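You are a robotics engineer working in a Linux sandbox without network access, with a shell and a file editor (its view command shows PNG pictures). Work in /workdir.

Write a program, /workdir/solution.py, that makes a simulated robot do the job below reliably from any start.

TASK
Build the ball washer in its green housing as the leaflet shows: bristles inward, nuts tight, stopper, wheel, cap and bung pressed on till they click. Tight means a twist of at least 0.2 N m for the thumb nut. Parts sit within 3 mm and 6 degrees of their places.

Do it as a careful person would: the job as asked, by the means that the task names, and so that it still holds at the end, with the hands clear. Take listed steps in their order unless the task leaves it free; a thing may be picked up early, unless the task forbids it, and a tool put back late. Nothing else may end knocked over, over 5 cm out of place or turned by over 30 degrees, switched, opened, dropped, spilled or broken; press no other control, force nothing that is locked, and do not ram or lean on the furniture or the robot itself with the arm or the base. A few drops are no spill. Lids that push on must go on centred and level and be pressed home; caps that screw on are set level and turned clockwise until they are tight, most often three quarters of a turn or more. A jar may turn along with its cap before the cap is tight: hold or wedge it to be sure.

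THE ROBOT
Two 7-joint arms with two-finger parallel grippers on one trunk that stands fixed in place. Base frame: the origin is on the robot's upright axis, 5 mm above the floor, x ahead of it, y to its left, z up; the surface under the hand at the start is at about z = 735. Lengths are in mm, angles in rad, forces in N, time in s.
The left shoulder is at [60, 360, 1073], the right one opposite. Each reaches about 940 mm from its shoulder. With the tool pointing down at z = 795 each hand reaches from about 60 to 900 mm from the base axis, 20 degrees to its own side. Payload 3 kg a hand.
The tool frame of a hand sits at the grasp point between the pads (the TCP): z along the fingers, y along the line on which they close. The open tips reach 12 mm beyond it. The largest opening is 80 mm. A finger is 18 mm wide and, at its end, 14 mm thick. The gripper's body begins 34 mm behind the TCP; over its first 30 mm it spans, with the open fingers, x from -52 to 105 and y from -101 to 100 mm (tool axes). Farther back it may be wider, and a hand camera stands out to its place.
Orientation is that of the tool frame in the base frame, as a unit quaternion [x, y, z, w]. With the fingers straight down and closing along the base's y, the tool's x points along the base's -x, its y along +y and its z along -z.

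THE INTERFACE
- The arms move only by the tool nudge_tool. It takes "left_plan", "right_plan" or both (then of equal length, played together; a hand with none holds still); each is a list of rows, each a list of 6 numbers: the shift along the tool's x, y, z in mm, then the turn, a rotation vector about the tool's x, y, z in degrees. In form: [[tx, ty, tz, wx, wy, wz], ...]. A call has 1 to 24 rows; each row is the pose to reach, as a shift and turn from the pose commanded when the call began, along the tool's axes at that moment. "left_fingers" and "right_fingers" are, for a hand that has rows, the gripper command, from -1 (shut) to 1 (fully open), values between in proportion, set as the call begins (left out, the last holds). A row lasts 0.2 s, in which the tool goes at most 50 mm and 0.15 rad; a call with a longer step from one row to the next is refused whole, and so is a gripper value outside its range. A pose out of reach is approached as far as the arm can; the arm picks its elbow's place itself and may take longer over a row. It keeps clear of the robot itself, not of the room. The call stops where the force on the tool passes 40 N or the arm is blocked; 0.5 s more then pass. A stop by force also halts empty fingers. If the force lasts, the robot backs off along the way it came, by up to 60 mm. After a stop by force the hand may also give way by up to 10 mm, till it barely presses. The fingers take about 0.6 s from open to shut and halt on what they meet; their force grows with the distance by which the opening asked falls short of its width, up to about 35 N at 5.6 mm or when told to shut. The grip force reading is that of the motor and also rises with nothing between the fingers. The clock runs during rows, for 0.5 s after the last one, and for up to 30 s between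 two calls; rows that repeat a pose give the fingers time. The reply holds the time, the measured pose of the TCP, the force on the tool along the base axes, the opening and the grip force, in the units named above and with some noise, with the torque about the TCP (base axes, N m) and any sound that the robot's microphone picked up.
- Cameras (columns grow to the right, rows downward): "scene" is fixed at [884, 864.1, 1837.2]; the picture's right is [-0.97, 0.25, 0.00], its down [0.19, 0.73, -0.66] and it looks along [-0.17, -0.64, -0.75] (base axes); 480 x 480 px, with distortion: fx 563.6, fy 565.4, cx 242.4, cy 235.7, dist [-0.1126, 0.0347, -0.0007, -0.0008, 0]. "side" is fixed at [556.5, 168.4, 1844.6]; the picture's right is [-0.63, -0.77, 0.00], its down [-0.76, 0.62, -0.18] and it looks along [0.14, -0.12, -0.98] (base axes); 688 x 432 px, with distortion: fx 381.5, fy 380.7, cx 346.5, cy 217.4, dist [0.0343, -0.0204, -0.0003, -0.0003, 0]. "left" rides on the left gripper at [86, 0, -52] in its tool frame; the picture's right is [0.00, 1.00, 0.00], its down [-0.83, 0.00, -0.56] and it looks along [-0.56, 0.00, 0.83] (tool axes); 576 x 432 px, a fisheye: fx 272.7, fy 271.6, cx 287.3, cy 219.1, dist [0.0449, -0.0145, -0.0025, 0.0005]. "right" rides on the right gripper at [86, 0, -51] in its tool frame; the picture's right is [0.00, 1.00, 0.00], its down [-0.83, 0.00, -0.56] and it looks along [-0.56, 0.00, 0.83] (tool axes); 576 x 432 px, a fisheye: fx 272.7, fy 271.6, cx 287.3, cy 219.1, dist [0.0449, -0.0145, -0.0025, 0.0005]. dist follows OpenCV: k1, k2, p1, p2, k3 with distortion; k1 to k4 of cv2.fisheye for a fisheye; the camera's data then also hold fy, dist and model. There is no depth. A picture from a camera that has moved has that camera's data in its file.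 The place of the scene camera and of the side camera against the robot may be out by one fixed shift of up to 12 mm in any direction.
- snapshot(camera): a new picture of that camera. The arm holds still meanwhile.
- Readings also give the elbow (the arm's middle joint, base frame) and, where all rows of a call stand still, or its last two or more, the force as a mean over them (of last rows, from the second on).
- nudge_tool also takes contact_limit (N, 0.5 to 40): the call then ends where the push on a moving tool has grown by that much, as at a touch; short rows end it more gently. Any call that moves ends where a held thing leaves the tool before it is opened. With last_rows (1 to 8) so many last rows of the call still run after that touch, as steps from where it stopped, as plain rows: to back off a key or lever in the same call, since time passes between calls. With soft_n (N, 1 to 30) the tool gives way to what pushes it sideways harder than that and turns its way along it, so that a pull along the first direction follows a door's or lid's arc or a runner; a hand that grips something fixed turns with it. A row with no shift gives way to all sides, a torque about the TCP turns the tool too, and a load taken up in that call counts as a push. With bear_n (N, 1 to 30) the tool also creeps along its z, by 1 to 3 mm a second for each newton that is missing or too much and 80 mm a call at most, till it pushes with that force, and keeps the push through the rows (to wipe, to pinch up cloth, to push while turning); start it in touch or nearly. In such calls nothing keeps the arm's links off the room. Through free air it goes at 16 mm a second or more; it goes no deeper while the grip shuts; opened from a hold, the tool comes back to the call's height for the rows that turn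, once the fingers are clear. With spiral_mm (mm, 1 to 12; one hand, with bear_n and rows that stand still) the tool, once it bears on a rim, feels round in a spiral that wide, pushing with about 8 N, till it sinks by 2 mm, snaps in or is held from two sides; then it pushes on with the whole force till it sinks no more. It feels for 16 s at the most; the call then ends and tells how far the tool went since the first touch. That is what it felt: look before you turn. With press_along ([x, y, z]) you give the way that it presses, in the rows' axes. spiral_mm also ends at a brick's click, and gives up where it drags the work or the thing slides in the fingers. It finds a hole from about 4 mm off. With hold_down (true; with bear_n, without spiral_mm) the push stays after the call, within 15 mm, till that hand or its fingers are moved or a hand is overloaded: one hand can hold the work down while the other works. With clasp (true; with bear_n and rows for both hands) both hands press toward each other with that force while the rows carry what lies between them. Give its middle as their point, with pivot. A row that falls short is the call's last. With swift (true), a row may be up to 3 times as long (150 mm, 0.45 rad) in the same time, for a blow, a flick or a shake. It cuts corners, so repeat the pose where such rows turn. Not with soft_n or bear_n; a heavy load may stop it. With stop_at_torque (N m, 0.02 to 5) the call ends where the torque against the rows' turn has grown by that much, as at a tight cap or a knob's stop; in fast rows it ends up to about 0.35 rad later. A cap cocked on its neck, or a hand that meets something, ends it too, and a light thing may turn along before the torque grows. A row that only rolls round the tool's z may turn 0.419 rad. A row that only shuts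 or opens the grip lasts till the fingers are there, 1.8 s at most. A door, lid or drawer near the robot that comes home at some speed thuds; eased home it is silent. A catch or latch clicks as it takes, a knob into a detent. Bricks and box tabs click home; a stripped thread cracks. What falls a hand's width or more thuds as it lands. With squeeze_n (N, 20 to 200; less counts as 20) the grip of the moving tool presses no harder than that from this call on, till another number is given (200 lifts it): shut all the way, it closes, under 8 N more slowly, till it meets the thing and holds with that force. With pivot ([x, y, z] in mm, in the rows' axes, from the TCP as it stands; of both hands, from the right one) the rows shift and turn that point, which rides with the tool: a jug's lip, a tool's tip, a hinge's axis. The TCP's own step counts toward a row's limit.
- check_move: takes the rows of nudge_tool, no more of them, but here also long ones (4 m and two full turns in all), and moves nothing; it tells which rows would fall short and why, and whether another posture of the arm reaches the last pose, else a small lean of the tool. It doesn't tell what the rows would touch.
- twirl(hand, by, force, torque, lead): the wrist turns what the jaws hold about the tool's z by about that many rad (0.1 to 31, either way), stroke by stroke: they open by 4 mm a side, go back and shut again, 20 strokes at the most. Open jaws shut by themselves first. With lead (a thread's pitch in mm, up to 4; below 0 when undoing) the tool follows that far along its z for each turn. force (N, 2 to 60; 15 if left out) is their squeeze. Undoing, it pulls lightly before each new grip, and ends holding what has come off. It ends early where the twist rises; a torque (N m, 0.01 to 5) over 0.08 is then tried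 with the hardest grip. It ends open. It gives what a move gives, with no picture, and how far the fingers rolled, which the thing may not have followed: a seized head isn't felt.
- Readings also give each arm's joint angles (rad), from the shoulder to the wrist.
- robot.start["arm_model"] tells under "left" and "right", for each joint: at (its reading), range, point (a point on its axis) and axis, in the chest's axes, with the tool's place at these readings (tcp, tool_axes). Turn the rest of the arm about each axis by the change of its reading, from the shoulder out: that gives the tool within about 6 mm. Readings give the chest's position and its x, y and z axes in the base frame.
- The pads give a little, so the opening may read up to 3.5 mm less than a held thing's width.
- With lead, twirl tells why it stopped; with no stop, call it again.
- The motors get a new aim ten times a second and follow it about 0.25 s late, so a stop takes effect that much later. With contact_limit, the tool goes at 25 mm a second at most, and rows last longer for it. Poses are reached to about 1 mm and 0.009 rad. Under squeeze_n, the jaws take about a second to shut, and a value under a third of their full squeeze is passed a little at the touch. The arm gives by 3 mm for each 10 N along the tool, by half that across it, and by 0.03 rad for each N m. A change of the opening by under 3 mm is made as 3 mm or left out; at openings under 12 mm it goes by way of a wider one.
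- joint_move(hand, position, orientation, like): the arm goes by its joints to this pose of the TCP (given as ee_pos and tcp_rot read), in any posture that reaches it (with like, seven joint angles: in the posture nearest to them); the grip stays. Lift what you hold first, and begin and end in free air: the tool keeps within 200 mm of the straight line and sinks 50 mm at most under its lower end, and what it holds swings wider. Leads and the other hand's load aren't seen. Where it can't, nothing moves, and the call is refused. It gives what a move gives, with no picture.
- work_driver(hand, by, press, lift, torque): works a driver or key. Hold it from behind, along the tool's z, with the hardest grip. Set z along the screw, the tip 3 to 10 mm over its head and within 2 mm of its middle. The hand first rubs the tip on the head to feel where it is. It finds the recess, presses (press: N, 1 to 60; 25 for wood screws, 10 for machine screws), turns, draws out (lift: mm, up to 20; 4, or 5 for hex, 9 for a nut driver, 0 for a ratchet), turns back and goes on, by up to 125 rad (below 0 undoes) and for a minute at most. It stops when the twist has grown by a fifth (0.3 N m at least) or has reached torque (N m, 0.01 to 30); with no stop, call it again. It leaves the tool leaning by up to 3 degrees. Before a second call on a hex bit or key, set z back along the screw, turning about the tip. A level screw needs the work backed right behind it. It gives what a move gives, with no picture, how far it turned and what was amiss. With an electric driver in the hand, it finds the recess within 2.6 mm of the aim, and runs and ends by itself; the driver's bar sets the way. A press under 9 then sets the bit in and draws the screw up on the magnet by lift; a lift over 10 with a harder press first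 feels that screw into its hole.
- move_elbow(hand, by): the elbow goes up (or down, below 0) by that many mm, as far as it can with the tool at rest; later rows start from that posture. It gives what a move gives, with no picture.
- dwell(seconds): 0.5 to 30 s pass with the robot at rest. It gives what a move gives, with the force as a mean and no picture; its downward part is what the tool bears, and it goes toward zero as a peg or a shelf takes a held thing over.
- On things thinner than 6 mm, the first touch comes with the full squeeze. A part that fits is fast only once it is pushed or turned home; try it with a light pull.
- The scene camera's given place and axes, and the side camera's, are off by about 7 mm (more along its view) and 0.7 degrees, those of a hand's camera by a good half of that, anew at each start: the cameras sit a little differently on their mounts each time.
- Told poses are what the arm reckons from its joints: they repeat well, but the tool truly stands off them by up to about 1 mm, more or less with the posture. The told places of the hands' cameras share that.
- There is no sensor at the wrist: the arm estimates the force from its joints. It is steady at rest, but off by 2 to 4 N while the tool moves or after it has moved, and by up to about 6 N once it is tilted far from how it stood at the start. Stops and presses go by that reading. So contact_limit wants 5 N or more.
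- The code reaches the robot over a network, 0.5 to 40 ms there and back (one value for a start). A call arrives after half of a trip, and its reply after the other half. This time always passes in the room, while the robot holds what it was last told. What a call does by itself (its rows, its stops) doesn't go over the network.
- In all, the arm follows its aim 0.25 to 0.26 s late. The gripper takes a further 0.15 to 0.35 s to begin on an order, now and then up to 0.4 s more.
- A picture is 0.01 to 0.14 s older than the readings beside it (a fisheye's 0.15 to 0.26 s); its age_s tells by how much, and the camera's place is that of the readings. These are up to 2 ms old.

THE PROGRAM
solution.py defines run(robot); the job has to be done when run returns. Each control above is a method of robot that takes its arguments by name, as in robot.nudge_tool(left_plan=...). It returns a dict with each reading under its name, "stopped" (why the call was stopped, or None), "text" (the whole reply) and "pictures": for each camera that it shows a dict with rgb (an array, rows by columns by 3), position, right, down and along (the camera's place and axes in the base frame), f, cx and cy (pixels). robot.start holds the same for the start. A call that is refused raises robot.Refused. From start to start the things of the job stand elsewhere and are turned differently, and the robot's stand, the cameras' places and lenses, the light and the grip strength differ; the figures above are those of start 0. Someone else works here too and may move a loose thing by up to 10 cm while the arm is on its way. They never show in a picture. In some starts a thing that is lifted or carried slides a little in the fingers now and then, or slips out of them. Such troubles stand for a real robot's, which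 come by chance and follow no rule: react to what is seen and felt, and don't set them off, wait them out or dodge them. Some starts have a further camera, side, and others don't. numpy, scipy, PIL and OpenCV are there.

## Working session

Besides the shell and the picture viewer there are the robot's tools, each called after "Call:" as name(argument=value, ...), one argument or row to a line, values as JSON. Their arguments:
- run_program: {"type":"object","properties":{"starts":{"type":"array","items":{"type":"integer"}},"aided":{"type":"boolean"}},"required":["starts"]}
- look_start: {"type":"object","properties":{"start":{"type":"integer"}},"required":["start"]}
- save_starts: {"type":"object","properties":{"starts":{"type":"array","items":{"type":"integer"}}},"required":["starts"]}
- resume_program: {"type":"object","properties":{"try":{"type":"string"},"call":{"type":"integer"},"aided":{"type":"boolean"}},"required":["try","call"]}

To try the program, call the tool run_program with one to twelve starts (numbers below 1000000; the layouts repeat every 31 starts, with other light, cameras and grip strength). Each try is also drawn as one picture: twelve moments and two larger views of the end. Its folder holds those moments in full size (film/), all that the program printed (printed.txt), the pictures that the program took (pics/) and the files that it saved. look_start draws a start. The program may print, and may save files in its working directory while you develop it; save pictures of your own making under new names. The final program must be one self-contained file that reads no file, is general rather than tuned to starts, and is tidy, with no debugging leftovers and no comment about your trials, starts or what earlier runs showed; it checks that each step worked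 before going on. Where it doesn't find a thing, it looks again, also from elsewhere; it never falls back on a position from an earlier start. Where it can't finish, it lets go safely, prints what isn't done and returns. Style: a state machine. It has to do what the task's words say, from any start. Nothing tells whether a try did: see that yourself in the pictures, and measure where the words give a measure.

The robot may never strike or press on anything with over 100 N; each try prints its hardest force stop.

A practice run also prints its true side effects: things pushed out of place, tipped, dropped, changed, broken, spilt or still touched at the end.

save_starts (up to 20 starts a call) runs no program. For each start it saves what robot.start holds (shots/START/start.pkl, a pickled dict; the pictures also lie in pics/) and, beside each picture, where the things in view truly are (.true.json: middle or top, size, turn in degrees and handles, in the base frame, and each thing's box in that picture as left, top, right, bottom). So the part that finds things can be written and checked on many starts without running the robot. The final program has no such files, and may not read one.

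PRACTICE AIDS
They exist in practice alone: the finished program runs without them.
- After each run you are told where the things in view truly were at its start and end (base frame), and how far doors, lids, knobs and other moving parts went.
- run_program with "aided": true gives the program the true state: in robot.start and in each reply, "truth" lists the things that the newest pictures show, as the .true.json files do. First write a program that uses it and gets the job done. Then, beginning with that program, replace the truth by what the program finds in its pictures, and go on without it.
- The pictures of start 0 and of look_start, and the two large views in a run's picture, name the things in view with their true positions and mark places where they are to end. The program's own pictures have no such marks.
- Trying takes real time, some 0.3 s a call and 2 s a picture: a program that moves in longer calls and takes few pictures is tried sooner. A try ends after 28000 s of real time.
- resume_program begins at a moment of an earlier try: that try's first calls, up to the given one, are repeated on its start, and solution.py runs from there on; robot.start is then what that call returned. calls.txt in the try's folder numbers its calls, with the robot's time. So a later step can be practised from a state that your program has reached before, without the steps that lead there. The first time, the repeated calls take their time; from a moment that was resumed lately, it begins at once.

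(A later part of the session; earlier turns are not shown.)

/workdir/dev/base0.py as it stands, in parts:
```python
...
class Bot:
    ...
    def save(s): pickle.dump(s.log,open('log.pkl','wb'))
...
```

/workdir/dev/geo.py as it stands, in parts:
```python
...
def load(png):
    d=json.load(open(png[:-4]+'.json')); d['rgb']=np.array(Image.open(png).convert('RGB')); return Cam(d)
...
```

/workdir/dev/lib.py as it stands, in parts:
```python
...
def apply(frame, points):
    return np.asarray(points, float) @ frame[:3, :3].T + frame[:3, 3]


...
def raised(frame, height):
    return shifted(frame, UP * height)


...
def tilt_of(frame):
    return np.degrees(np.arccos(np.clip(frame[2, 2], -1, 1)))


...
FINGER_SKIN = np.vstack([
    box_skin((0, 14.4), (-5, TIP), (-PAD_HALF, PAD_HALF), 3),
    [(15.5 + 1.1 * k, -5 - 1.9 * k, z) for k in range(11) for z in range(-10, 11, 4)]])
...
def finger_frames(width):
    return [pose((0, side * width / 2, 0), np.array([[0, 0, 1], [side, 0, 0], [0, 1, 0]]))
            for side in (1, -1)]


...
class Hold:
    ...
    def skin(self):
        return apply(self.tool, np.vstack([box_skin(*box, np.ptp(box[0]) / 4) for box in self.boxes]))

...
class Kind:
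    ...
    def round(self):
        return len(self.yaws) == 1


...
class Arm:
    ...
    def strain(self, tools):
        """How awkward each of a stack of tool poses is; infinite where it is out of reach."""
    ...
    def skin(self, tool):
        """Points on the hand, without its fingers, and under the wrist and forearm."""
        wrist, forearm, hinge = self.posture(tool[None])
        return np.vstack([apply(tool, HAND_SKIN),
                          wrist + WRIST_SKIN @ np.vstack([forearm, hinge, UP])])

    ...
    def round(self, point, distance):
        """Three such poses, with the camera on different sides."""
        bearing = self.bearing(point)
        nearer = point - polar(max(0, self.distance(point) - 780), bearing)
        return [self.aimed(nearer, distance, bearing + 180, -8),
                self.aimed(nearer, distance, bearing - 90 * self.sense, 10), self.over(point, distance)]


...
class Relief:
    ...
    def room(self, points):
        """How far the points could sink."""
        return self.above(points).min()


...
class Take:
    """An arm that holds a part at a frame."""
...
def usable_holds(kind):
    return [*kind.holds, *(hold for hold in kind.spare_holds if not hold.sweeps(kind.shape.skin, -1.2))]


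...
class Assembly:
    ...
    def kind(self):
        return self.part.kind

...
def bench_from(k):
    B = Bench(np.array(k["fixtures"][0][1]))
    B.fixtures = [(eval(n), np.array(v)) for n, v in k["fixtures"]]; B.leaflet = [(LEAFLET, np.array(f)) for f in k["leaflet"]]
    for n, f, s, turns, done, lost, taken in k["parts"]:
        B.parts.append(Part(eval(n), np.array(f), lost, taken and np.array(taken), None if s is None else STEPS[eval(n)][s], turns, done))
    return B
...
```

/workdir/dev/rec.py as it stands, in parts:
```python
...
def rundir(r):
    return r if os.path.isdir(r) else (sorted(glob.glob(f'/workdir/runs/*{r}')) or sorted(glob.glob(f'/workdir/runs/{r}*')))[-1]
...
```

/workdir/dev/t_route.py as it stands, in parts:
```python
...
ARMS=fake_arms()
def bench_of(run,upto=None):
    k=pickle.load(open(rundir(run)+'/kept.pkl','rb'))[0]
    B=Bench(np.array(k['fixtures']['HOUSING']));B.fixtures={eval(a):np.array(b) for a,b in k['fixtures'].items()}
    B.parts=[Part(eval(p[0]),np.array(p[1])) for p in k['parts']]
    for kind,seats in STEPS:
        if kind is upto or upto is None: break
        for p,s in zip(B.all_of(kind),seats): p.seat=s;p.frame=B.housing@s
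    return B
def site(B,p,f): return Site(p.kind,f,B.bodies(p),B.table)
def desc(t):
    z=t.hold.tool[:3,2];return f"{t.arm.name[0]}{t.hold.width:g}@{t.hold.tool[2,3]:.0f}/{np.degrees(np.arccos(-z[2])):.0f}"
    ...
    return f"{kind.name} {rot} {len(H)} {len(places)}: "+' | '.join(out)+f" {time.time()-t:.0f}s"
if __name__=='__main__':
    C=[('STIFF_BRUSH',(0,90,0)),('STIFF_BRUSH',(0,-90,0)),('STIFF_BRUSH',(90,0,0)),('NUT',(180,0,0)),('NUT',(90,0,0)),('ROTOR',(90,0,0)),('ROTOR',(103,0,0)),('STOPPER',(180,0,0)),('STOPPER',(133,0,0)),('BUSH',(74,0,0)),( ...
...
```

```bash
cd /workdir && cat > notes.sh <<'E'
#!/bin/bash
# notes.sh run-suffix include-regex
for f in $(ls -d /workdir/runs/*$1*); do echo; echo -n "${f##*/}: "
grep -E "${2:-==|TROUBLE|hunt|meet|passed|replan|spiral|press|crash}" $f/notes.txt | sed -E 's/stopped in row [0-9]+ \((left|right) hand\): //g; s/\.0([],])/\1/g; s/, /,/g; s/ brush//' | cut -c1-${3:-130} | tr '\n' ' '; done; echo
E
./notes.sh 031_start[45]
```

```text
031_start42: [86] == floor [0,0] l25.6@27/0 0.6 [116] == stiff [55.1,31.8] r30@65/15 2.2 [138] TROUBLE CARRY it slipped out of the fingers [] [169] hunt stiff [689.9,-179.6,746] 0.95 [699.6,-210.1,745.5] 90.4 [169] == stiff [55.1,31.8]  100.0 [176] TROUBLE DRAW_FREE it lay too awkwardly to be picked up [] [206] hunt stiff [732,-182.4,745.9] 0.97 [743.6,-212.6,744.5] 89.23 [206] == stiff [55.1,31.8]  100.0 [211] TROUBLE DRAW_FREE it lay too awkwardly to be picked up [] [241] hunt stiff [752.7,-221.5,749.5] 1.05 [762.2,-252.1,744.6] 89.75 [241] == stiff [55.1,31.8] r30@26/90>l12@65/15 13.0 [270] meet [-1.6,-4.1,0.3] [0.3,0.4,0.5] [0.6,0.35,0.24,0.45] [279] passed [-0,-0.3,0.4] [-0.1,0.2,-0.5] [297] == stiff [-55.1,31.8] r12@63/0 0.3 [321] TROUBLE CARRY it slipped out of the fingers [] [353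] hunt stiff [689.4,-427.1,762.1] 0.94 [662.4,-425.5,745.1] 59.02 [353] == stiff [-55.1,31.8] r30@59/75>l14@14/135>r30@63/0 20.3 [382] meet [-0.7,-2,-0.4] [-0.6,-1.2,-0.5] [0.6,0.63,0.36,0.38] [395] passed [-0.2,-0,-0.1] [0,-0.1,-0.2] [415] meet [1,2.1,-1.1] [0.1,0.1,-0.9] [0.6,0.62,0.39,0.54] [428] passed [-0.4,-0.3,-1.3] [-0,-0.4,-0.1] [450] == stiff [0,-63.6] r12@63/0 0.2 [470] TROUBLE CARRY it slipped out of the fingers [] [502] hunt stiff [611.8,-210.9,758.4] 1.0 [638.9,-219.3,772] 114.04 [502] == stiff [0,-63.6] l30@26/90>r12@63/0 8.8 [539] meet [-1,4.2,0.2] [0.7,-1.1,1.7] [0.63,0.29,0.26,0.41] [551] passed [-0.2,-0.1,0.6] [-0.2,-0.5,-0.2] 
031_start44: [84] == floor [0,0] l25.6@29/15 2.8 [113] == stiff [55.1,31.8] r30@64/8 2.0 [150] == stiff [-55.1,31.8] r12@63/0 0.3 [170] TROUBLE CARRY it slipped out of the fingers [] [204] hunt stiff [671.4,-332.8,739] 0.97 [666.9,-364.2,737.7] 89.27 [204] == stiff [-55.1,31.8] r64@32/90>l30@60/30 16.9 [232] meet [-0.4,-0.8,1.5] [0.6,1.1,-2.6] [0.66,0.57,0.35,0.54] [245] passed [0.6,0.1,0.4] [-0.3,1,-0] [265] spiral -0.23 [1.2,1.1,6.5] [269] == stiff [0,-63.6] r12@63/0 0.2 
031_start50: [124] hunt thumb nut [813.4,-293.9,764.2] 0.46 [815.6,-289.1,745.3] 7.53 [166] hunt thumb nut [803.2,-201.8,771.2] 0.59 [823,-185.4,765.2] 70.59 [166] == floor [0,0] r25.6@28/8 1.8 [197] == stiff [55.1,31.8] r12@63/0 0.2 [215] TROUBLE CARRY it slipped out of the fingers [] [247] hunt stiff [543.5,-582,737.5] 1.06 [574.6,-578.3,739.4] 90.28 [247] == stiff [-55.1,31.8] r64@32/90>l30@26/90>r30@63/0 19.1 [281] meet [-0.3,-2,-0.3] [-0.2,-0.4,0.8] [0.54,0.42,0.51,0.37] [294] passed [-0.3,0.1,-0.1] [0.4,1.9,0.4] [312] meet [-0.4,1.5,0.2] [-0,-0.9,0] [0.72,0.59,0.36,0.57] [325] passed [0.8,0.5,-0.2] [-0.2,-0.5,0] [347] == stiff [55.1,31.8] r12@63/0 0.2 [365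] TROUBLE CARRY it slipped out of the fingers [] [398] hunt stiff [581.3,-570.1,735.8] 1.06 [549.1,-565.7,738.4] 91.97 [398] == stiff [0,-63.6] r64@32/90>l30@24/120>r12@63/0 20.3 [423] meet [0.4,-0.1,1.6] [1.3,-1.3,-0.3] [0.47,0.43,0.29,0.4] [436] passed [0.1,0.2,-0.1] [0.1,0.2,0.2] [457] meet [-0.6,1,0.6] [1,-0.4,-0.6] [0.62,0.39,0.38,0.47] [468] passed [-0.2,-0.5,-0.8] [-0.1,0.3,-0.6] [489] == stiff [55.1,31.8] r12@63/0 0.1 
031_start53: [88] == floor [0,0] l25.6@29/15 2.5 [119] == stiff [55.1,31.8] r30@64/8 1.8 [140] TROUBLE CARRY it slipped out of the fingers [] [175] hunt stiff [707,-262.5,753.9] 1.01 [677.3,-250,753.8] 89.44 [175] == stiff [55.1,31.8]  100.0 [182] TROUBLE DRAW_FREE it lay too awkwardly to be picked up [] [214] hunt stiff [746.8,-246.3,754] 1.02 [717.8,-232.6,752.7] 88.89 [214] == stiff [55.1,31.8]  100.0 [221] TROUBLE DRAW_FREE it lay too awkwardly to be picked up [] [249] hunt stiff [716.9,-276.1,754.1] 1.04 [687.5,-263.7,753.9] 89.76 [249] == stiff [55.1,31.8]  100.0 [254] TROUBLE DRAW_FREE it lay too awkwardly to be picked up [] [284] hunt stiff [756.2,-292.1,755.4] 0.92 [727,-279.6,753.2] 89.22 [284] == stiff [55.1,31.8]  100.0 [291] TROUBLE DRAW_FREE it lay too awkwardly to be picked up [] [321] hunt stiff [715.9,-275.4,754.6] 1.03 [686.4,-263.1,753.6] 89.32 [321] == stiff [55.1,31.8]  100.0 [328] TROUBLE DRAW_FREE it lay too awkwardly to be picked up [] 
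```

```bash
cd /workdir/dev && cat pv.py calls.py; grep -h "housing\|missing" ../runs/031*/notes.txt | tr '\n' ' '
```

```text
# pv.py run scale cols call... : pictures of a run by call number (turned upright), -c crop
import sys
from rec import *
a=sys.argv[1:];crop=None
if a[0]=='-c': crop=list(map(int,a[1].split(',')));a=a[2:]
L=load_rec(a[0]);sc=float(a[1]);T=[]
idx=[]
for t in a[3:]:
    if '-' in t: x,y=map(int,t.split('-'));idx+=[i for i in range(x,min(y+1,len(L))) if L[i][0]=='snapshot']
    else: idx.append(max(i for i in range(int(t)+1) if L[i][0]=='snapshot'))
for i in idx:
    im=np.asarray(Image.open(list(L[i][2]['pictures'].values())[0]['file']).convert('RGB'))[::-1,::-1]
    if crop: im=im[crop[1]:crop[3],crop[0]:crop[2]]
    im=gam(cv2.resize(im,None,fx=sc,fy=sc,interpolation=cv2.INTER_AREA if sc<1 else cv2.INTER_CUBIC),0.8)
    cv2.putText(im,str(i),(2,14),0,0.5,(0,255,255),1);T.append(im)
show(tile(T,min(int(a[2]),len(T))))
# calls.py run from to [-j]
import sys
from rec import *
L=load_rec(sys.argv[1])
for i in range(int(sys.argv[2]),min(len(L),int(sys.argv[3])+1)):
    n,kw,r=L[i]
    if n=='snapshot': print(i,'snap',kw['camera']);continue
    if 'refused' in r: print(i,n,r);continue
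    h=kw.get('hand') or ('left' if 'left_plan' in kw else 'right')
    o={k:(round(v,2) if isinstance(v,float) else v) for k,v in kw.items() if not k.endswith('_plan') and k!='hand'}
    if h+'_ee_pos' not in r: print(i,n,r['text'][:200]);continue
    rows=kw.get(h+'_plan',[[0]*6])
    extra={k:v for k,v in r.items() if not k.startswith(('left','right','chest')) and k not in('clock','text','pictures','truth') and v}
    extra={k[:9]:str(v)[:58].split('): ')[-1] for k,v in extra.items() if not k.startswith('stopped in')}
    print(i,n[:5],h[0],len(rows),np.round(rows[-1],1).tolist(),o or '',r[h+'_ee_pos'],'F',r[h+'_contact_force'],'w',r[h+'_width'],np.degrees(r[h+'_joint angles']).round().astype(int).tolist() if '-j' in sys.argv else '',r[h+'_moment'] if '-m' in sys.argv else '',extra or '')
[32] housing [749.0, -11.5, 736.8] -5.55 0.78 [68] housing [749.0, -11.0, 737.7] -5.39 0.79 [89] missing [] [33] housing [747.3, 170.0, 738.7] 8.29 0.74 [68] housing [746.9, 168.6, 738.4] 8.23 0.75 [89] missing [] [32] housing [744.7, -26.2, 740.0] -4.86 0.76 [65] housing [745.2, -27.6, 740.4] -4.7 0.74 [86] missing [] [32] housing [756.0, -84.2, 732.6] -9.76 0.78 [65] housing [756.3, -84.2, 732.8] -9.87 0.73 [84] missing [] [30] housing [639.6, -418.6, 731.6] -35.87 0.79 [71] housing [640.0, -419.0, 730.8] -35.85 0.75 [90] missing ['thumb nut'] [31] housing [747.2, -85.4, 749.3] -10.62 0.82 [69] housing [747.2, -85.6, 749.5] -10.64 0.82 [88] missing [] 
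```

```bash
cd /workdir/dev && cat > why.py <<'E'
from t_route import *
def why(run,call):
    k=[k for k in pickle.load(open(rundir(run)+'/kept.pkl','rb')) if k['call']==call][-1];B=bench_from(k)
    p=max((p for p in B.parts if p.seat is None),key=lambda p:(p.taken_at is not None,tilt_of(p.frame)));S=B.site(p,p.frame);rows=[]
    print(p.kind.name,'lowest',round(apply(p.frame,p.kind.shape.skin)[:,2].min()-B.table,1),'x axis',p.frame[:3,0].round(2))
    for arm in ARMS:
        for h in usable_holds(p.kind):
            for f in S.frames:
                t=f@h.tool
                if t[2,2]>-0.6: continue
                st=max(arm.strain(t[None])[0],arm.strain(raised(t,100)[None])[0])
                fg=np.vstack([apply(t@fr,FINGER_SKIN) for fr in finger_frames(h.opening)])
                a,b=0.8-S.for_fingers[0].room(fg),3-S.for_hand[0].room(arm.skin(t))
                rows.append((max(a,b)+(0 if np.isfinite(st) else 6),desc(Take(0,arm,h)),round(a,1),round(b,1),round(st,1)))
    rows.sort();print([tuple(map(str,r[1:])) for r in rows[:6]].__repr__().replace("'",''))
    return B,p
if __name__=='__main__':
    for c in sys.argv[2:]: why(sys.argv[1],int(c))
E
python why.py 031_start42 169 206; python why.py 031_start53 175 214 249 284; python pv.py 031_start42 0.8 3 169; cp ../v/a.png ../v/b.png; python pv.py 031_start53 0.8 3 175 284; python -c "
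from PIL import Image;import numpy as np
Image.fromarray(np.hstack([np.asarray(Image.open(f'/workdir/v/{n}.png')) for n in 'ba'])).save('/workdir/v/a.png')"
```

```text
stiff brush lowest -1.4 x axis [ 0.03  0.   -1.  ]
[(r64@32/90, 15.8, 24.5, 0.2), (r64@32/90, 11.2, 26.6, 0.2), (r30@57/90, 7.3, 29.6, 0.3), (l64@32/90, 15.8, 24.5, inf), (r30@57/90, 7.3, 31.9, 0.1), (l64@32/90, 11.2, 26.6, inf)]
stiff brush lowest -1.9 x axis [-0.02  0.01 -1.  ]
[(r30@26/90, 10.0, 24.7, 0.1), (r30@28/75, 9.7, 27.2, 0.5), (r30@24/105, 12.1, 27.3, 0.6), (r30@24/105, 12.1, 27.3, 0.7), (l30@20/135, 15.0, 21.5, inf), (r30@20/135, 15.0, 21.5, inf)]
stiff brush lowest -1.7 x axis [ 0.01 -0.01 -1.  ]
[(r30@57/90, 7.8, 7.2, 0.2), (r30@59/75, 10.0, 2.8, 0.3), (r30@59/75, 10.0, 2.8, 0.4), (r30@61/60, 11.7, 5.5, 0.6), (r30@57/90, 12.6, 12.0, 0.2), (r30@59/60, 13.4, 9.7, 0.5)]
stiff brush lowest -2.7 x axis [ 0.02 -0.01 -1.  ]
[(r64@32/90, 9.4, -29.7, 0.0), (r30@59/75, 10.6, 2.7, 0.3), (r30@59/75, 10.6, 2.7, 0.4), (r64@32/90, 14.2, -24.9, 0.0), (r64@32/90, 11.5, 14.7, 0.4), (r64@32/90, 11.5, 14.7, 1.5)]
stiff brush lowest -1.6 x axis [ 0.   -0.01 -1.  ]
[(r30@28/75, 3.6, 4.3, 0.3), (r30@28/75, 3.6, 4.3, 0.4), (r30@30/60, 5.3, -3.0, 0.5), (r30@59/75, 7.2, 2.8, 0.3), (r30@59/75, 7.2, 2.8, 0.4), (r30@57/90, 8.1, -28.3, 0.2)]
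stiff brush lowest -2.3 x axis [ 0.01 -0.   -1.  ]
[(r64@32/90, 2.3, -22.4, 0.0), (r64@32/90, 2.3, -8.3, 1.7), (r64@32/90, 4.4, -22.3, 0.4), (r64@32/90, 4.4, -15.2, 1.3), (r64@32/90, 4.4, -7.5, 0.5), (r64@32/90, 6.1, -14.2, 0.7)]
```

View /workdir/v/a.png

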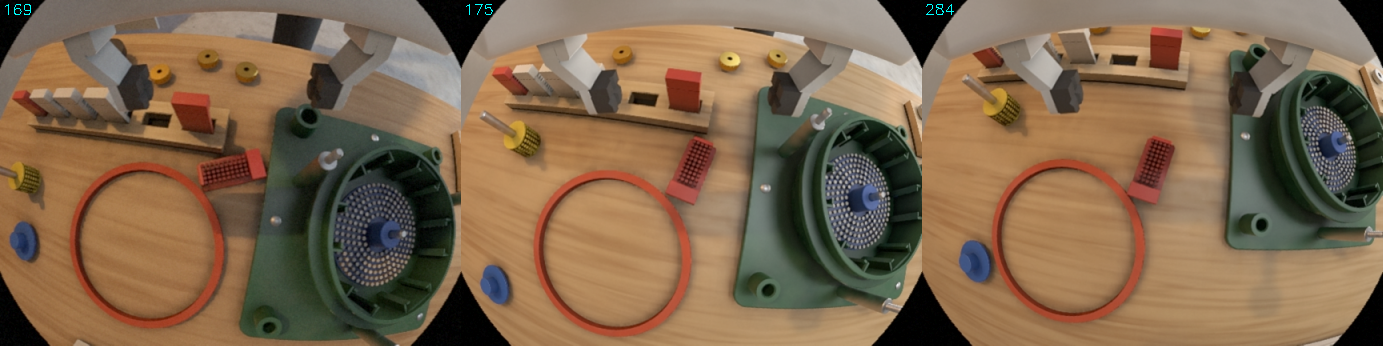

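```bash
cd /workdir && ls && wc -l src/*.py && cat build.sh && cat src/00_head.py src/10_geometry.py src/20_models.py
```

```text
build.sh
dev
exp
notes.sh
pics
resume.sh
runs
shots
solution.py
src
start0
v
   15 src/00_head.py
  210 src/10_geometry.py
  313 src/20_models.py
  340 src/30_vision.py
  201 src/40_arm.py
  190 src/50_plan.py
  154 src/55_fallen.py
  119 src/60_bench.py
  494 src/70_machine.py
 2036 total
#!/bin/bash
# build.sh [experiment.py] : library for offline work, and solution.py with the recorder
cd /workdir
(cat src/*.py; sed -n '/^def told/,/^def keep/p; /^def bench_from/,/^def _resumed/p' dev/recorder.py | grep -v '^def keep\|^def _resumed'; echo 'def note(*a): pass') > dev/lib.py
cat src/*.py $@ dev/recorder.py > solution.py
"""Builds the ball washer of the leaflet with a two-armed robot.

Lengths are in mm and angles in degrees, unless a name says otherwise.  A pose is a 4 x 4 matrix.
A part's frame has its origin in the middle of its foot and z up its axis.
"""
import itertools
from collections import Counter
from dataclasses import dataclass, replace
from enum import Enum, auto
from functools import cached_property

import cv2
import numpy as np
from scipy.spatial.transform import Rotation


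# ----------------------------------------------------------------------------------------------
# Geometry
# ----------------------------------------------------------------------------------------------

UP = np.array([0.0, 0.0, 1.0])
norm = np.linalg.norm
inverse = np.linalg.inv


def dot(first, second):
    return (first * second).sum(axis=-1)


def unit(vectors):
    return vectors / (norm(vectors, axis=-1, keepdims=True) + 1e-12)


def turn(vector):
    """Rotation matrix of a rotation vector."""
    return cv2.Rodrigues(np.radians(np.asarray(vector, float)))[0]


def turn_vector(matrix):
    return Rotation.from_matrix(matrix[:3, :3]).as_rotvec(degrees=True)


def pose(position=(0, 0, 0), rotation=np.eye(3)):
    result = np.eye(4)
    result[:3, :3], result[:3, 3] = rotation, position
    return result


def upright(position, yaw=0.0):
    return pose(position, turn(UP * yaw))


def apply(frame, points):
    return np.asarray(points, float) @ frame[:3, :3].T + frame[:3, 3]


def shifted(frame, shift):
    return pose(frame[:3, 3] + shift, frame[:3, :3])


def raised(frame, height):
    return shifted(frame, UP * height)


def moved(frame, step, pivot):
    """The frame shifted by step[:3] and turned by step[3:] about the pivot."""
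    rotation = turn(step[3:6])
    return pose(pivot + step[:3] - rotation @ pivot, rotation) @ frame


def heading(vector):
    return np.degrees(np.arctan2(vector[1], vector[0]))


def polar(radius, angle, z=0.0):
    return np.array([radius * np.cos(np.radians(angle)), radius * np.sin(np.radians(angle)), z])


def wrap(angle):
    return (angle + 180.0) % 360.0 - 180.0


def swing(start, end):
    """Shortest rotation vector that takes one unit vector to another."""
    axis = np.cross(start, np.add(end, (1e-7, 2e-7, 3e-7)))
    return unit(axis) * np.degrees(np.arctan2(norm(axis), np.dot(start, end)))


def tilt_of(frame):
    return np.degrees(np.arccos(np.clip(frame[2, 2], -1, 1)))


def yaw_of(frame):
    return heading(frame[:3, 0])


def rectangle(x0, x1, y0, y1):
    return np.array([[x0, y0], [x1, y0], [x1, y1], [x0, y1]], float)


def spots(radius, z, count=8):
    return np.array([polar(radius, angle, z) for angle in np.arange(count) * 360 / count])


def spaced(start, end, spacing):
    return np.linspace(start, end, int(norm(np.subtract(end, start)) / spacing) + 2)


class Shape:
    """A rigid body of upright tubes and prisms, with the edges that a camera sees of it."""

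    def __init__(self, spacing=1.5):
        self.spacing = spacing
        self.tubes, self.prisms, self.plans = [], [], []
        self.edges = np.zeros((0, 7))       # point, tangent, and a radius where it is a flank
        self.skin = np.zeros((0, 3))        # points on its walls
        self.bristly = np.zeros(0, bool)    # which of them lie on bristles

    def _add(self, points, tangents, radius=0.0):
        points, tangents = np.broadcast_arrays(points, tangents)
        radii = np.broadcast_to(radius, len(points))
        self.edges = np.vstack([self.edges, np.column_stack([points, tangents, radii])])
        return self

    def _wall(self, girdle, z0, z1, bristles):
        points = [(x, y, z) for x, y in girdle for z in spaced(z0, z1, 3 * self.spacing)]
        self.skin = np.vstack([self.skin, points])
        self.bristly = np.append(self.bristly, [bristles] * len(points))

    def _shares(self, length, least):
        count = max(least, int(length / self.spacing + 0.37))
        return (np.arange(count) + 0.5) / count

    def circle(self, radius, z, at=(0, 0), arc=(0, 360)):
        span = arc[1] - arc[0]
        angles = arc[0] + span * self._shares(radius * np.radians(span), int(span / 22))
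        return self._add([polar(radius, a, z) + (at[0], at[1], 0) for a in angles],
                         [polar(1, a + 90) for a in angles])

    def line(self, start, end):
        way = np.subtract(end, start)
        return self._add(start + self._shares(norm(way), 2)[:, None] * way, way / norm(way))

    def flank(self, radius, z0, z1, at=(0, 0)):
        """The two outlines of a cylinder, which depend on where it is seen from."""
        heights = z0 + (z1 - z0) * self._shares(z1 - z0, 1)
        return self._add([(at[0], at[1], z) for z in heights], UP, radius)

    def tube(self, radius, z0, z1, bore=0.0, at=(0, 0), edges="top flank", bristles=False):
        self.tubes.append((at[0], at[1], radius, bore, z0, z1))
        self._wall(spots(radius, 0, 2 * int(radius / self.spacing) + 2)[:, :2] + at[:2], z0, z1, bristles)
        for end, z in (("top", z1), ("foot", z0)):
            if end in edges:
                self.circle(radius, z, at)
                if bore:
                    self.circle(bore, z, at)
        if "flank" in edges:
            self.flank(radius, z0, z1, at)
        return self

    def prism(self, corners, z0, z1, edges="", bristles=False):
        """A convex prism; its corners run anticlockwise."""
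        corners = np.asarray(corners, float)
        following = np.roll(corners, -1, axis=0)
        normals = (following - corners)[:, ::-1] * (1, -1)
        normals /= norm(normals, axis=1, keepdims=True)
        walls = np.column_stack([normals, 0 * normals[:, 0], (normals * corners).sum(axis=1)])
        self.prisms.append(np.vstack([walls, [0, 0, 1, z1], [0, 0, -1, -z0]]))
        self.plans.append((corners, z1))
        for a, b in zip(corners, following):
            self._wall(spaced(a, b, 3 * self.spacing)[1:], z0, z1, bristles)
            if "top" in edges:
                self.line((*a, z1), (*b, z1))
            if "foot" in edges:
                self.line((*a, z0), (*b, z0))
            if "flank" in edges:
                self.line((*a, z0), (*a, z1))
        return self

    @property
    def height(self):
        return self.skin[:, 2].max()

    @cached_property
    def middle(self):
        return (self.skin.min(axis=0) + self.skin.max(axis=0)) / 2

    @property
    def size(self):
        return norm(self.skin - self.middle, axis=1).max()

    def outline(self, eye):
        """Points and tangents of all edges, for an eye given in the shape's frame."""
        points, tangents, radii = self.edges[:, :3].copy(), self.edges[:, 3:6], self.edges[:, 6]
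        flanks = radii > 0
        toward = (eye - points[flanks]) * (1, 1, 0)
        distance = norm(toward, axis=1, keepdims=True) + 1e-9
        radius = radii[flanks, None]
        cosine = np.minimum(radius / distance, 1.0)
        middle = points[flanks] + toward / distance * radius * cosine
        aside = np.cross(UP, toward / distance) * radius * np.sqrt(1 - cosine ** 2)
        points[flanks] = middle + aside
        return np.vstack([points, middle - aside]), np.vstack([tangents, tangents[flanks]])

    def hides(self, points, eye, grow=-0.25):
        """Which of the points lie behind the shape, itself grown by a margin."""
        ways = eye - points
        ways[np.abs(ways) < 1e-9] = 1e-9
        hidden = np.zeros(len(points), bool)
        for x, y, radius, bore, z0, z1 in self.tubes:
            ends = (np.array([[z0 - grow], [z1 + grow]]) - points[:, 2]) / ways[:, 2]
            first, last = np.clip(np.sort(ends, axis=0), 0, 1)
            start, way = points[:, :2] - (x, y), ways[:, :2]
            nearest = np.clip(-(start * way).sum(axis=1) / (way * way).sum(axis=1), first, last)
            near, enter, leave = (norm(start + way * share[:, None], axis=1)
                                  for share in (nearest, first, last))
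            hidden |= ((last > first) & (near < radius + grow)
                       & (np.maximum(enter, leave) > (bore - grow if bore else -1)))
        for planes in self.prisms:
            speed = ways @ planes[:, :3].T + 1e-12
            cuts = (planes[:, 3] + grow - points @ planes[:, :3].T) / speed
            hidden |= (np.where(speed < 0, cuts, 0).max(axis=1)
                       < np.where(speed > 0, cuts, 1).min(axis=1))
        return hidden


# ----------------------------------------------------------------------------------------------
# The hand, the housing and the parts
# ----------------------------------------------------------------------------------------------

CAMERA_AXES = turn((0, -34.2, 0)) @ turn((0, 0, 90))
IMAGE_CIRCLE = 1.06

# A finger's x runs outward from its pad, its y toward its tip and its z toward the camera.
FINGER = (Shape().prism(rectangle(0, 14.4, -5.5, 11.5), -8.8, 8.8)
          .prism([(8, -5), (18, -24), (26.5, -24), (15.8, -5)], -10, 10)
          .prism(rectangle(13, 26.5, -40, -23), -10.5, 10.5))
FINGER_MARKS = (Shape(1.0).line((9.39, -4, 8.4), (9.39, 9, 8.4))
                .line((14.38, -3, 8.4), (14.38, 9, 8.4))
                .line((2, 10.78, 8.4), (8, 10.78, 8.4))
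                .line((7.93, -4.86, -7), (7.93, -4.86, 7))
                .line((1, -4.86, -8.04), (7, -4.86, -8.04))
                .line((16.5, -6, 8.45), (24.36, -20, 9.85))
                .line((9.11, -7, -9.37), (16.75, -20, -10.77)))
PALM = Shape().prism(rectangle(-24, 24, -101, 101), -100, -34)
PAD_MIDDLE, PAD_HALF, TIP = 3.2, 8.8, 12.0


def box_skin(xs, ys, zs, spacing):
    """Points on the faces of a box."""
    lines = [spaced(*ends, spacing) for ends in (xs, ys, zs)]
    points = np.stack(np.meshgrid(*lines), axis=-1).reshape(-1, 3)
    return points[((points == points.min(axis=0)) | (points == points.max(axis=0))).any(axis=1)]


FINGER_SKIN = np.vstack([
    box_skin((0, 14.4), (-5, TIP), (-PAD_HALF, PAD_HALF), 3),
    [(15.5 + 1.1 * k, -5 - 1.9 * k, z) for k in range(11) for z in range(-10, 11, 4)]])
HAND_BOXES = np.array([[(-22, 22), (-101, 101), (-55, -34)], [(-31, 31), (-101, 101), (-100, -58)],
                       [(-52, -22), (-18, 18), (-80, -38)], [(60, 110), (-20, 20), (-85, -38)],
                       [(-50, 85), (-45, 45), (-160, -95)]])
HAND_SKIN = np.vstack([box_skin(*box, spacing) for box, spacing in zip(HAND_BOXES, (9, 12, 9, 9, 15))])


def attitude(facing, lean):
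    """Tool axes with the camera's side toward a heading and the fingers leaning that way."""
    return turn(UP * facing) @ turn((0, -lean, 0)) @ turn((180, 0, 0))


def finger_frames(width):
    return [pose((0, side * width / 2, 0), np.array([[0, 0, 1], [side, 0, 0], [0, 1, 0]]))
            for side in (1, -1)]


def hand_bodies(tool, width):
    return [(PALM, tool)] + [(FINGER, tool @ frame) for frame in finger_frames(width)]


@dataclass(eq=False)
class Hold:
    """A way to hold a part."""
    tool: np.ndarray                # the tool's pose in the part's frame
    width: float
    opening: float
    cost: float

    @cached_property
    def boxes(self):
        """The room of the hand, with the fingers anywhere from shut to open."""
        return np.vstack([HAND_BOXES + (-3, 3), [
            [(-half, half), sorted(side * (np.array([self.width, self.opening]) / 2 + beyond)), (-40, end)]
            for half, beyond, end in ((PAD_HALF, (0, 15), TIP), (10, (8, 21), -5), (10.5, (13, 27), -14))
            for side in (1, -1)]])

    @cached_property
    def skin(self):
        return apply(self.tool, np.vstack([box_skin(*box, np.ptp(box[0]) / 4) for box in self.boxes]))

    @cached_property
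    def spun(self):
        return [replace(self, tool=upright(0, yaw) @ self.tool) for yaw in range(0, 360, 90)]

    def shifted(self, shift):
        return replace(self, tool=self.tool @ pose(shift))

    def differs(self, other):
        change = inverse(other.tool) @ self.tool
        return norm(change[:3, 3]) > 3 or norm(turn_vector(change)) > 5

    def sweeps(self, points, margin):
        """Whether the hand, coming in along its fingers, passes within a margin of any of the points."""
        points = apply(inverse(self.tool), points)[:, None]
        return ((points < self.boxes[:, :, 1] + margin).all(axis=2)
                & (points > self.boxes[:, :, 0] - margin)[..., :2].all(axis=2)).any()


LEANS = (-15, -8, 0, 8, 15, 20, 25, 30, 35, 40, 44, 48)
FACINGS = np.arange(0, 360, 7.5)


def from_above(width, lowest, facings=(0,), margin=12.0, aside=0.0, leans=LEANS):
    """Holds with the fingertips above a height of the upright part."""
    holds = []
    for facing, lean in itertools.product(facings, leans):
        axes = attitude(facing, lean)
        pads = UP * (lowest + PAD_HALF * (abs(axes[2, 0]) + abs(axes[2, 2])))
        holds.append(Hold(pose(pads + axes @ (0, aside, -PAD_MIDDLE), axes), width, width + margin,
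                          0.03 * abs(lean)))
    return holds


def from_any_side(width, middle, turns=((0, 0, 0),)):
    """Holds that pinch a point of the part along its y, or along that axis after one of the turns,
    with the middle of the pads or near their tips."""
    return [Hold(pose(middle, turn(first) @ attitude(0, lean)) @ pose(-UP * depth), width, width + 9, cost)
            for first in turns for lean in range(-165, 181, 15)
            for depth, cost in ((PAD_MIDDLE, 2), (TIP - 4, 4))]


STUDS = [polar(98.9, angle) for angle in (0, 115, -115)]
POST_SOCKET, GROOVE_SOCKET, DRAIN = (91.85, -99.9), (-101.9, -91.8), (-101.8, 92.05)
FILL_HOLE = (-50.0, 0.0)


def housing_shape():
    """The housing's x points from its label to the lone stud."""
    shape = Shape(3.0).prism(rectangle(-124.5, 118.55, -121.4, 121.4), 0, 7.75)
    for z in (0, 7.75):
        for x in (-124.5, 118.55):
            shape.line((x, -106, z), (x, 106, z))
        for y in (-121.4, 121.4):
            shape.line((-106, y, z), (106, y, z))
    shape.tube(77.57, 8, 64.05, 73.67, edges="").circle(73.67, 65.3).circle(77.57, 64.05)
    shape.tube(87.95, 46.2, 50.2, 77.5, edges="").circle(87.95, 50.2)
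    shape.tube(3.85, 8, 57, edges="flank")
    for stud in STUDS:
        shape.tube(6.8, 8, 80, at=stud).tube(2.8, 80, 98, at=stud, edges="flank").circle(2.4, 99, stud)
    return (shape.tube(10.26, 8, 38.65, 5.42, POST_SOCKET).tube(13.4, 8, 34.6, 8.5, GROOVE_SOCKET)
            .tube(11.3, 8, 28.6, 6.44, DRAIN))


HOUSING = housing_shape()
RIM = Shape(14.0).circle(73.67, 65.3).circle(77.57, 64.05)
RACK_SLOT = Shape(10.0).prism(rectangle(-23.5, 21, -27.5, 27.5), 0, 18.3)
TRAY = Shape(10.0).prism(rectangle(-24, 76, -72, 72), 0, 18.3)     # about the cap


def cover_shape():
    shape = Shape(2.0).tube(17, 25.5, 42, 9.2).tube(87, 0, 21, 78.5, edges="foot")
    shape.circle(22, 25.5, FILL_HOLE)
    corners = []
    for stud, following in ((STUDS[0], 115), (STUDS[1], 245), (STUDS[2], 0)):
        angle = heading(stud)
        ear = [stud + polar(13, angle + aside, 25.5) for aside in (-41.6, 0, 41.6)]
        before, after = polar(87, angle - 41.6, 25.5), polar(87, angle + 41.6, 25.5)
        shape.line(before, ear[0]).line(ear[2], after).circle(3.8, 25.5, stud)
        shape.circle(13, 25.5, stud, (angle - 41.6, angle + 41.6))
        shape.circle(87, 25.5, arc=(angle + 41.6, following - 41.6))
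        corners += [before, *ear, after, polar(87, (angle + following) / 2)]
    return shape.prism(np.array(corners)[:, :2], 21, 25.5)


def brush_shape():
    """A brush's bristles point along -x; its origin lies under the middle of its head."""
    shape = (Shape().prism(rectangle(-5.9, 5.9, -14.7, 14.7), 50.2, 63.6, edges="top foot flank")
             .prism(rectangle(0.9, 6, -14.75, 14.75), 3, 50, edges="flank")
             .prism(rectangle(0.9, 6, -12, 12), 0, 3, edges="foot")
             .prism(rectangle(-8.2, 0.9, -10.8, 10.8), 4, 48, bristles=True))
    for x, side in itertools.product((0.9, 6), (1, -1)):
        shape.line((x, side * 12, 0), (x, side * 14.75, 3))
    return shape


def leaflet_shape():
    """The leaning card, as a flight of steps."""
    shape = Shape(50.0)
    for step in range(27):
        shape.prism(rectangle(5.4 * step, 160, -218, 218), 10 * step, 10 * step + 10)
    return shape


# Colours are bounds on the logarithms of brightness, red / green and green / blue, each taken
# against the wood of the table in the same picture.
GREEN = [((-9, -9, -0.32), (0, -0.38, 9))]
BLUE = [((-9, -9, -9), (9, -0.25, -0.55))]
RED = [((-9, 0.3, -9), (9, 9, 0.25))]
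ORANGE = [((-9, 0.22, 0.2), (9, 9, 9))]
YELLOW = [((-9, -0.3, 0.25), (9, 0.27, 9))]
BRASS = YELLOW + [((0.4, -9, -9), (9, 9, 9))]
WHITE = [((0.05, -0.45, -0.6), (9, -0.07, -0.1))]
GREY = [((-0.5, -0.45, -0.6), (9, -0.07, -0.13))]
BLACK = [((-9, -0.38, -0.6), (-0.22, 0.05, -0.02))]
WOOD = [((-2, -0.1, -0.15), (0.35, 0.2, 0.25))]


@dataclass(eq=False)
class Kind:
    """What a kind of thing looks like, and how it is taken and put in."""
    name: str
    shape: Shape
    colour: list
    inside: np.ndarray              # points that show its colour
    outside: np.ndarray             # points beside it that don't
    yaws: range = range(1)          # turns to try; a round thing has just one
    coloured: float = np.inf        # the height up to which it has its colour
    stands: float = 0.0             # height of its foot over the table, where it is laid out
    holds: list = ()
    spare_holds: list = ()          # to pick it up after a fall, and to pass it from hand to hand
    entry: float = 0.0              # height over its seat at which it first meets its mate
    drop: float = 0.0               # how far it may slide down by itself, once it is guided
    proud: float = 0.0              # height over its seat at which it rests till pressed or screwed
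    clicks: bool = False

    @property
    def round(self):
        return len(self.yaws) == 1


def brush_kind(name, colour):
    inside = np.array([(x, y, 64) for x in (-2, 2) for y in (-11, -4, 4, 11)])
    outside = np.array([(x, y, 64) for x, y in ((0, -22), (0, 22), (-14, 0), (14, 0), (-40, 0), (40, 0))])
    return Kind(name, brush_shape(), colour, inside, outside, range(-60, 61, 6), stands=5, entry=47, drop=10,
                holds=from_above(12, 51, (90, 270), margin=8) + from_above(30, 51, (0, 180), margin=2.7),
                spare_holds=(from_any_side(30, (0, 0, 57), [(0, 0, 0), (0, 0, 180)])
                             + from_any_side(30, (1, 0, 26), [(0, 0, 0), (0, 0, 180)])
                             + from_any_side(14, (-1, 0, 16), [(0, 0, 90), (0, 0, -90)])
                             + from_any_side(64, (1, 0, 32), [(90, 0, 0), (-90, 0, 0)])))


SQUARE = np.array([apply(upright(0, yaw), (1, y, 0)) for yaw in range(0, 360, 90)
                   for y in (-0.85, -0.4, 0.4, 0.85)])
LEAFLET_FACE = pose((0, 0, 0), turn((0, 28.2, 0)))
LEAFLET = Kind(
    "leaflet", leaflet_shape(), WHITE,
    apply(LEAFLET_FACE, [(0, y, z) for y in range(-200, 201, 50) for z in (6, 16)]),
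    np.array([(-8, y, 0) for y in range(-200, 201, 50)] + [(5, -230, 0), (5, 230, 0)]), range(-66, 67, 3))
BODY = Kind("housing", HOUSING, GREEN, SQUARE * 113 + (-3, 0, 8), SQUARE * 133 + (-3, 0, 0), range(-78, 79, 3))
FLOOR_BRUSH = Kind(
    "floor brush", Shape().tube(52.8, 0, 4, edges="foot").tube(12.8, 11, 28, 4.2),
    BLUE, np.vstack([spots(8.5, 28), spots(52, 3, 4)]), spots(66, 0),
    holds=from_above(25.6, 15), entry=43, drop=16)
STIFF_BRUSH, SOFT_BRUSH = brush_kind("stiff brush", RED), brush_kind("soft brush", WHITE)
RING = Kind(
    "seal ring", Shape(3.0).tube(86.6, 0, 8.5, 78.5, edges="top foot"), RED, spots(82.5, 6, 16), spots(62, 0),
    holds=[hold for aside in (82.5, -82.5) for hold in from_above(8.1, 4, margin=8, aside=aside, leans=(-8, 0, 8))],
    entry=14, drop=12)
ROTOR = Kind(
    "rotor brush",
    Shape().tube(18, 0, 33.3, edges="top foot", bristles=True).tube(5, 33.3, 86, edges="flank").circle(3.4, 88),
    YELLOW, spots(12, 33), spots(40, 0), coloured=33.5,
    holds=from_above(10, 58), spare_holds=from_any_side(36, UP * 18), entry=15, drop=3)
COVER = Kind(
    "cover", cover_shape(), WHITE, np.vstack([spots(79, 25.5, 12), np.array(STUDS) * 1.07 + UP * 25.5]),
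    np.array([(-50, -12, 25.5), (-50, 12, 25.5), (0, 0, 42)] + [polar(97, a, 25.5) for a in (57, 180, -57)]),
    range(0, 360, 5), holds=from_above(34, 27.5, FACINGS), entry=19, drop=2)
NUT = Kind(
    "thumb nut", Shape().tube(13, 4, 13.3, 3.25, edges="top foot flank").tube(7, 0, 4, 3.25, edges="foot flank"),
    BRASS, spots(8.5, 13), spots(24, 6),
    holds=from_above(26, 3.5), spare_holds=from_any_side(26, UP * 8.5), entry=12, proud=6)
STOPPER = Kind(
    "stopper", Shape().tube(26, 6, 8.6, edges="top").tube(11, 8.6, 25).tube(21.5, 0, 6, edges="foot"),
    BLUE, spots(19, 8.6), spots(37, 4),
    holds=from_above(22, 12.5), spare_holds=from_any_side(52, UP * 6), entry=6, proud=5, clicks=True)
BUSH = Kind(
    "bearing bush",
    Shape().tube(13.7, 17.5, 27.5, 5.2, edges="top foot flank").tube(8.8, 0, 17.5, 5.2, edges="foot flank"),
    GREY, spots(9.5, 27.5), spots(22, 20), stands=5, holds=from_above(27.4, 18),
    spare_holds=from_any_side(17.6, UP * 6) + from_any_side(27.4, UP * 21), entry=46, drop=3)
WHEEL = Kind(
    "wheel",
    Shape().tube(29.5, 15, 29.5, 6.5, edges="top foot flank").tube(11.7, 0, 15, 5.5, edges="foot flank"),
    BLACK, spots(22, 29.5), spots(42, 25),
    holds=from_above(58, 14), spare_holds=from_any_side(58, UP * 21), entry=18, proud=5, clicks=True)
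GROOVE_BRUSH = Kind(
    "groove brush",
    Shape().tube(7.9, 0, 19, edges="top foot flank", bristles=True).tube(7.9, 19, 40, edges="flank")
    .tube(8.5, 40, 46, edges="flank").tube(9.4, 46, 54, edges="flank").tube(10.4, 54, 71, edges="flank")
    .tube(6.9, 71, 77.5, edges="top"),
    YELLOW, spots(6, 12), spots(20, 0), coloured=19.5, stands=5,
    holds=from_above(20.8, 55), spare_holds=from_any_side(15.8, UP * 30), entry=25, drop=8)
POST = Kind(
    "towel post",
    Shape().tube(4.8, 0, 30, edges="foot flank").tube(6.8, 30, 85, edges="flank")
    .tube(12, 92, 94.6, edges="top").tube(6, 94.6, 100, edges="top"),
    GREY, spots(7, 97), spots(20, 97), stands=5, holds=from_above(13.6, 64),
    spare_holds=from_any_side(13.6, UP * 40) + from_any_side(9.6, UP * 16), entry=29, drop=8)
BUNG = Kind(
    "bung", Shape().tube(6, 0, 10, edges="foot flank").tube(11.4, 10, 13, edges="top foot").tube(7.8, 13, 29.4),
    ORANGE, spots(4.5, 27), spots(22, 13), stands=9, holds=from_above(15.6, 15),
    spare_holds=from_any_side(22.8, UP * 9) + from_any_side(15.6, UP * 25), entry=11, proud=5, clicks=True)
CAP = Kind(
    "cap",
    Shape().tube(5.5, 0, 6.7, edges="foot flank").tube(13, 6.7, 15.5, edges="top foot flank")
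    .tube(9, 15.5, 18.5, edges=""),
    RED, spots(8.5, 16), spots(21, 11), stands=12,
    holds=from_above(26, 8), spare_holds=from_any_side(26, UP * 11), entry=8, proud=4, clicks=True)


# The leaflet's steps: what goes in, and where its frame comes to lie in that of the housing.
COVER_SEAT = 61.3
COVER_TOP = COVER_SEAT + 26.2
STEPS = {
    FLOOR_BRUSH: [upright((0, 0, 16))],
    STIFF_BRUSH: [upright(polar(63.6, angle, 16), angle) for angle in (30, 150, -90)],
    SOFT_BRUSH: [upright(polar(63.6, angle, 16), angle) for angle in (-30, 90, -150)],
    RING: [upright((0, 0, 51.7))],
    ROTOR: [upright((0, 0, 44))],
    COVER: [upright((0, 0, COVER_SEAT))],
    NUT: [upright(stud + UP * COVER_TOP) for stud in STUDS],
    STOPPER: [upright((*FILL_HOLE, COVER_TOP - 6))],
    BUSH: [upright((0, 0, 86.3))],
    WHEEL: [upright((0, 0, 115.3))],
    GROOVE_BRUSH: [upright((*GROOVE_SOCKET, 10))],
    POST: [upright((*POST_SOCKET, 10))],
    CAP: [upright((0, 0, 138.5))],
    BUNG: [upright((*DRAIN, 19))],
}
```

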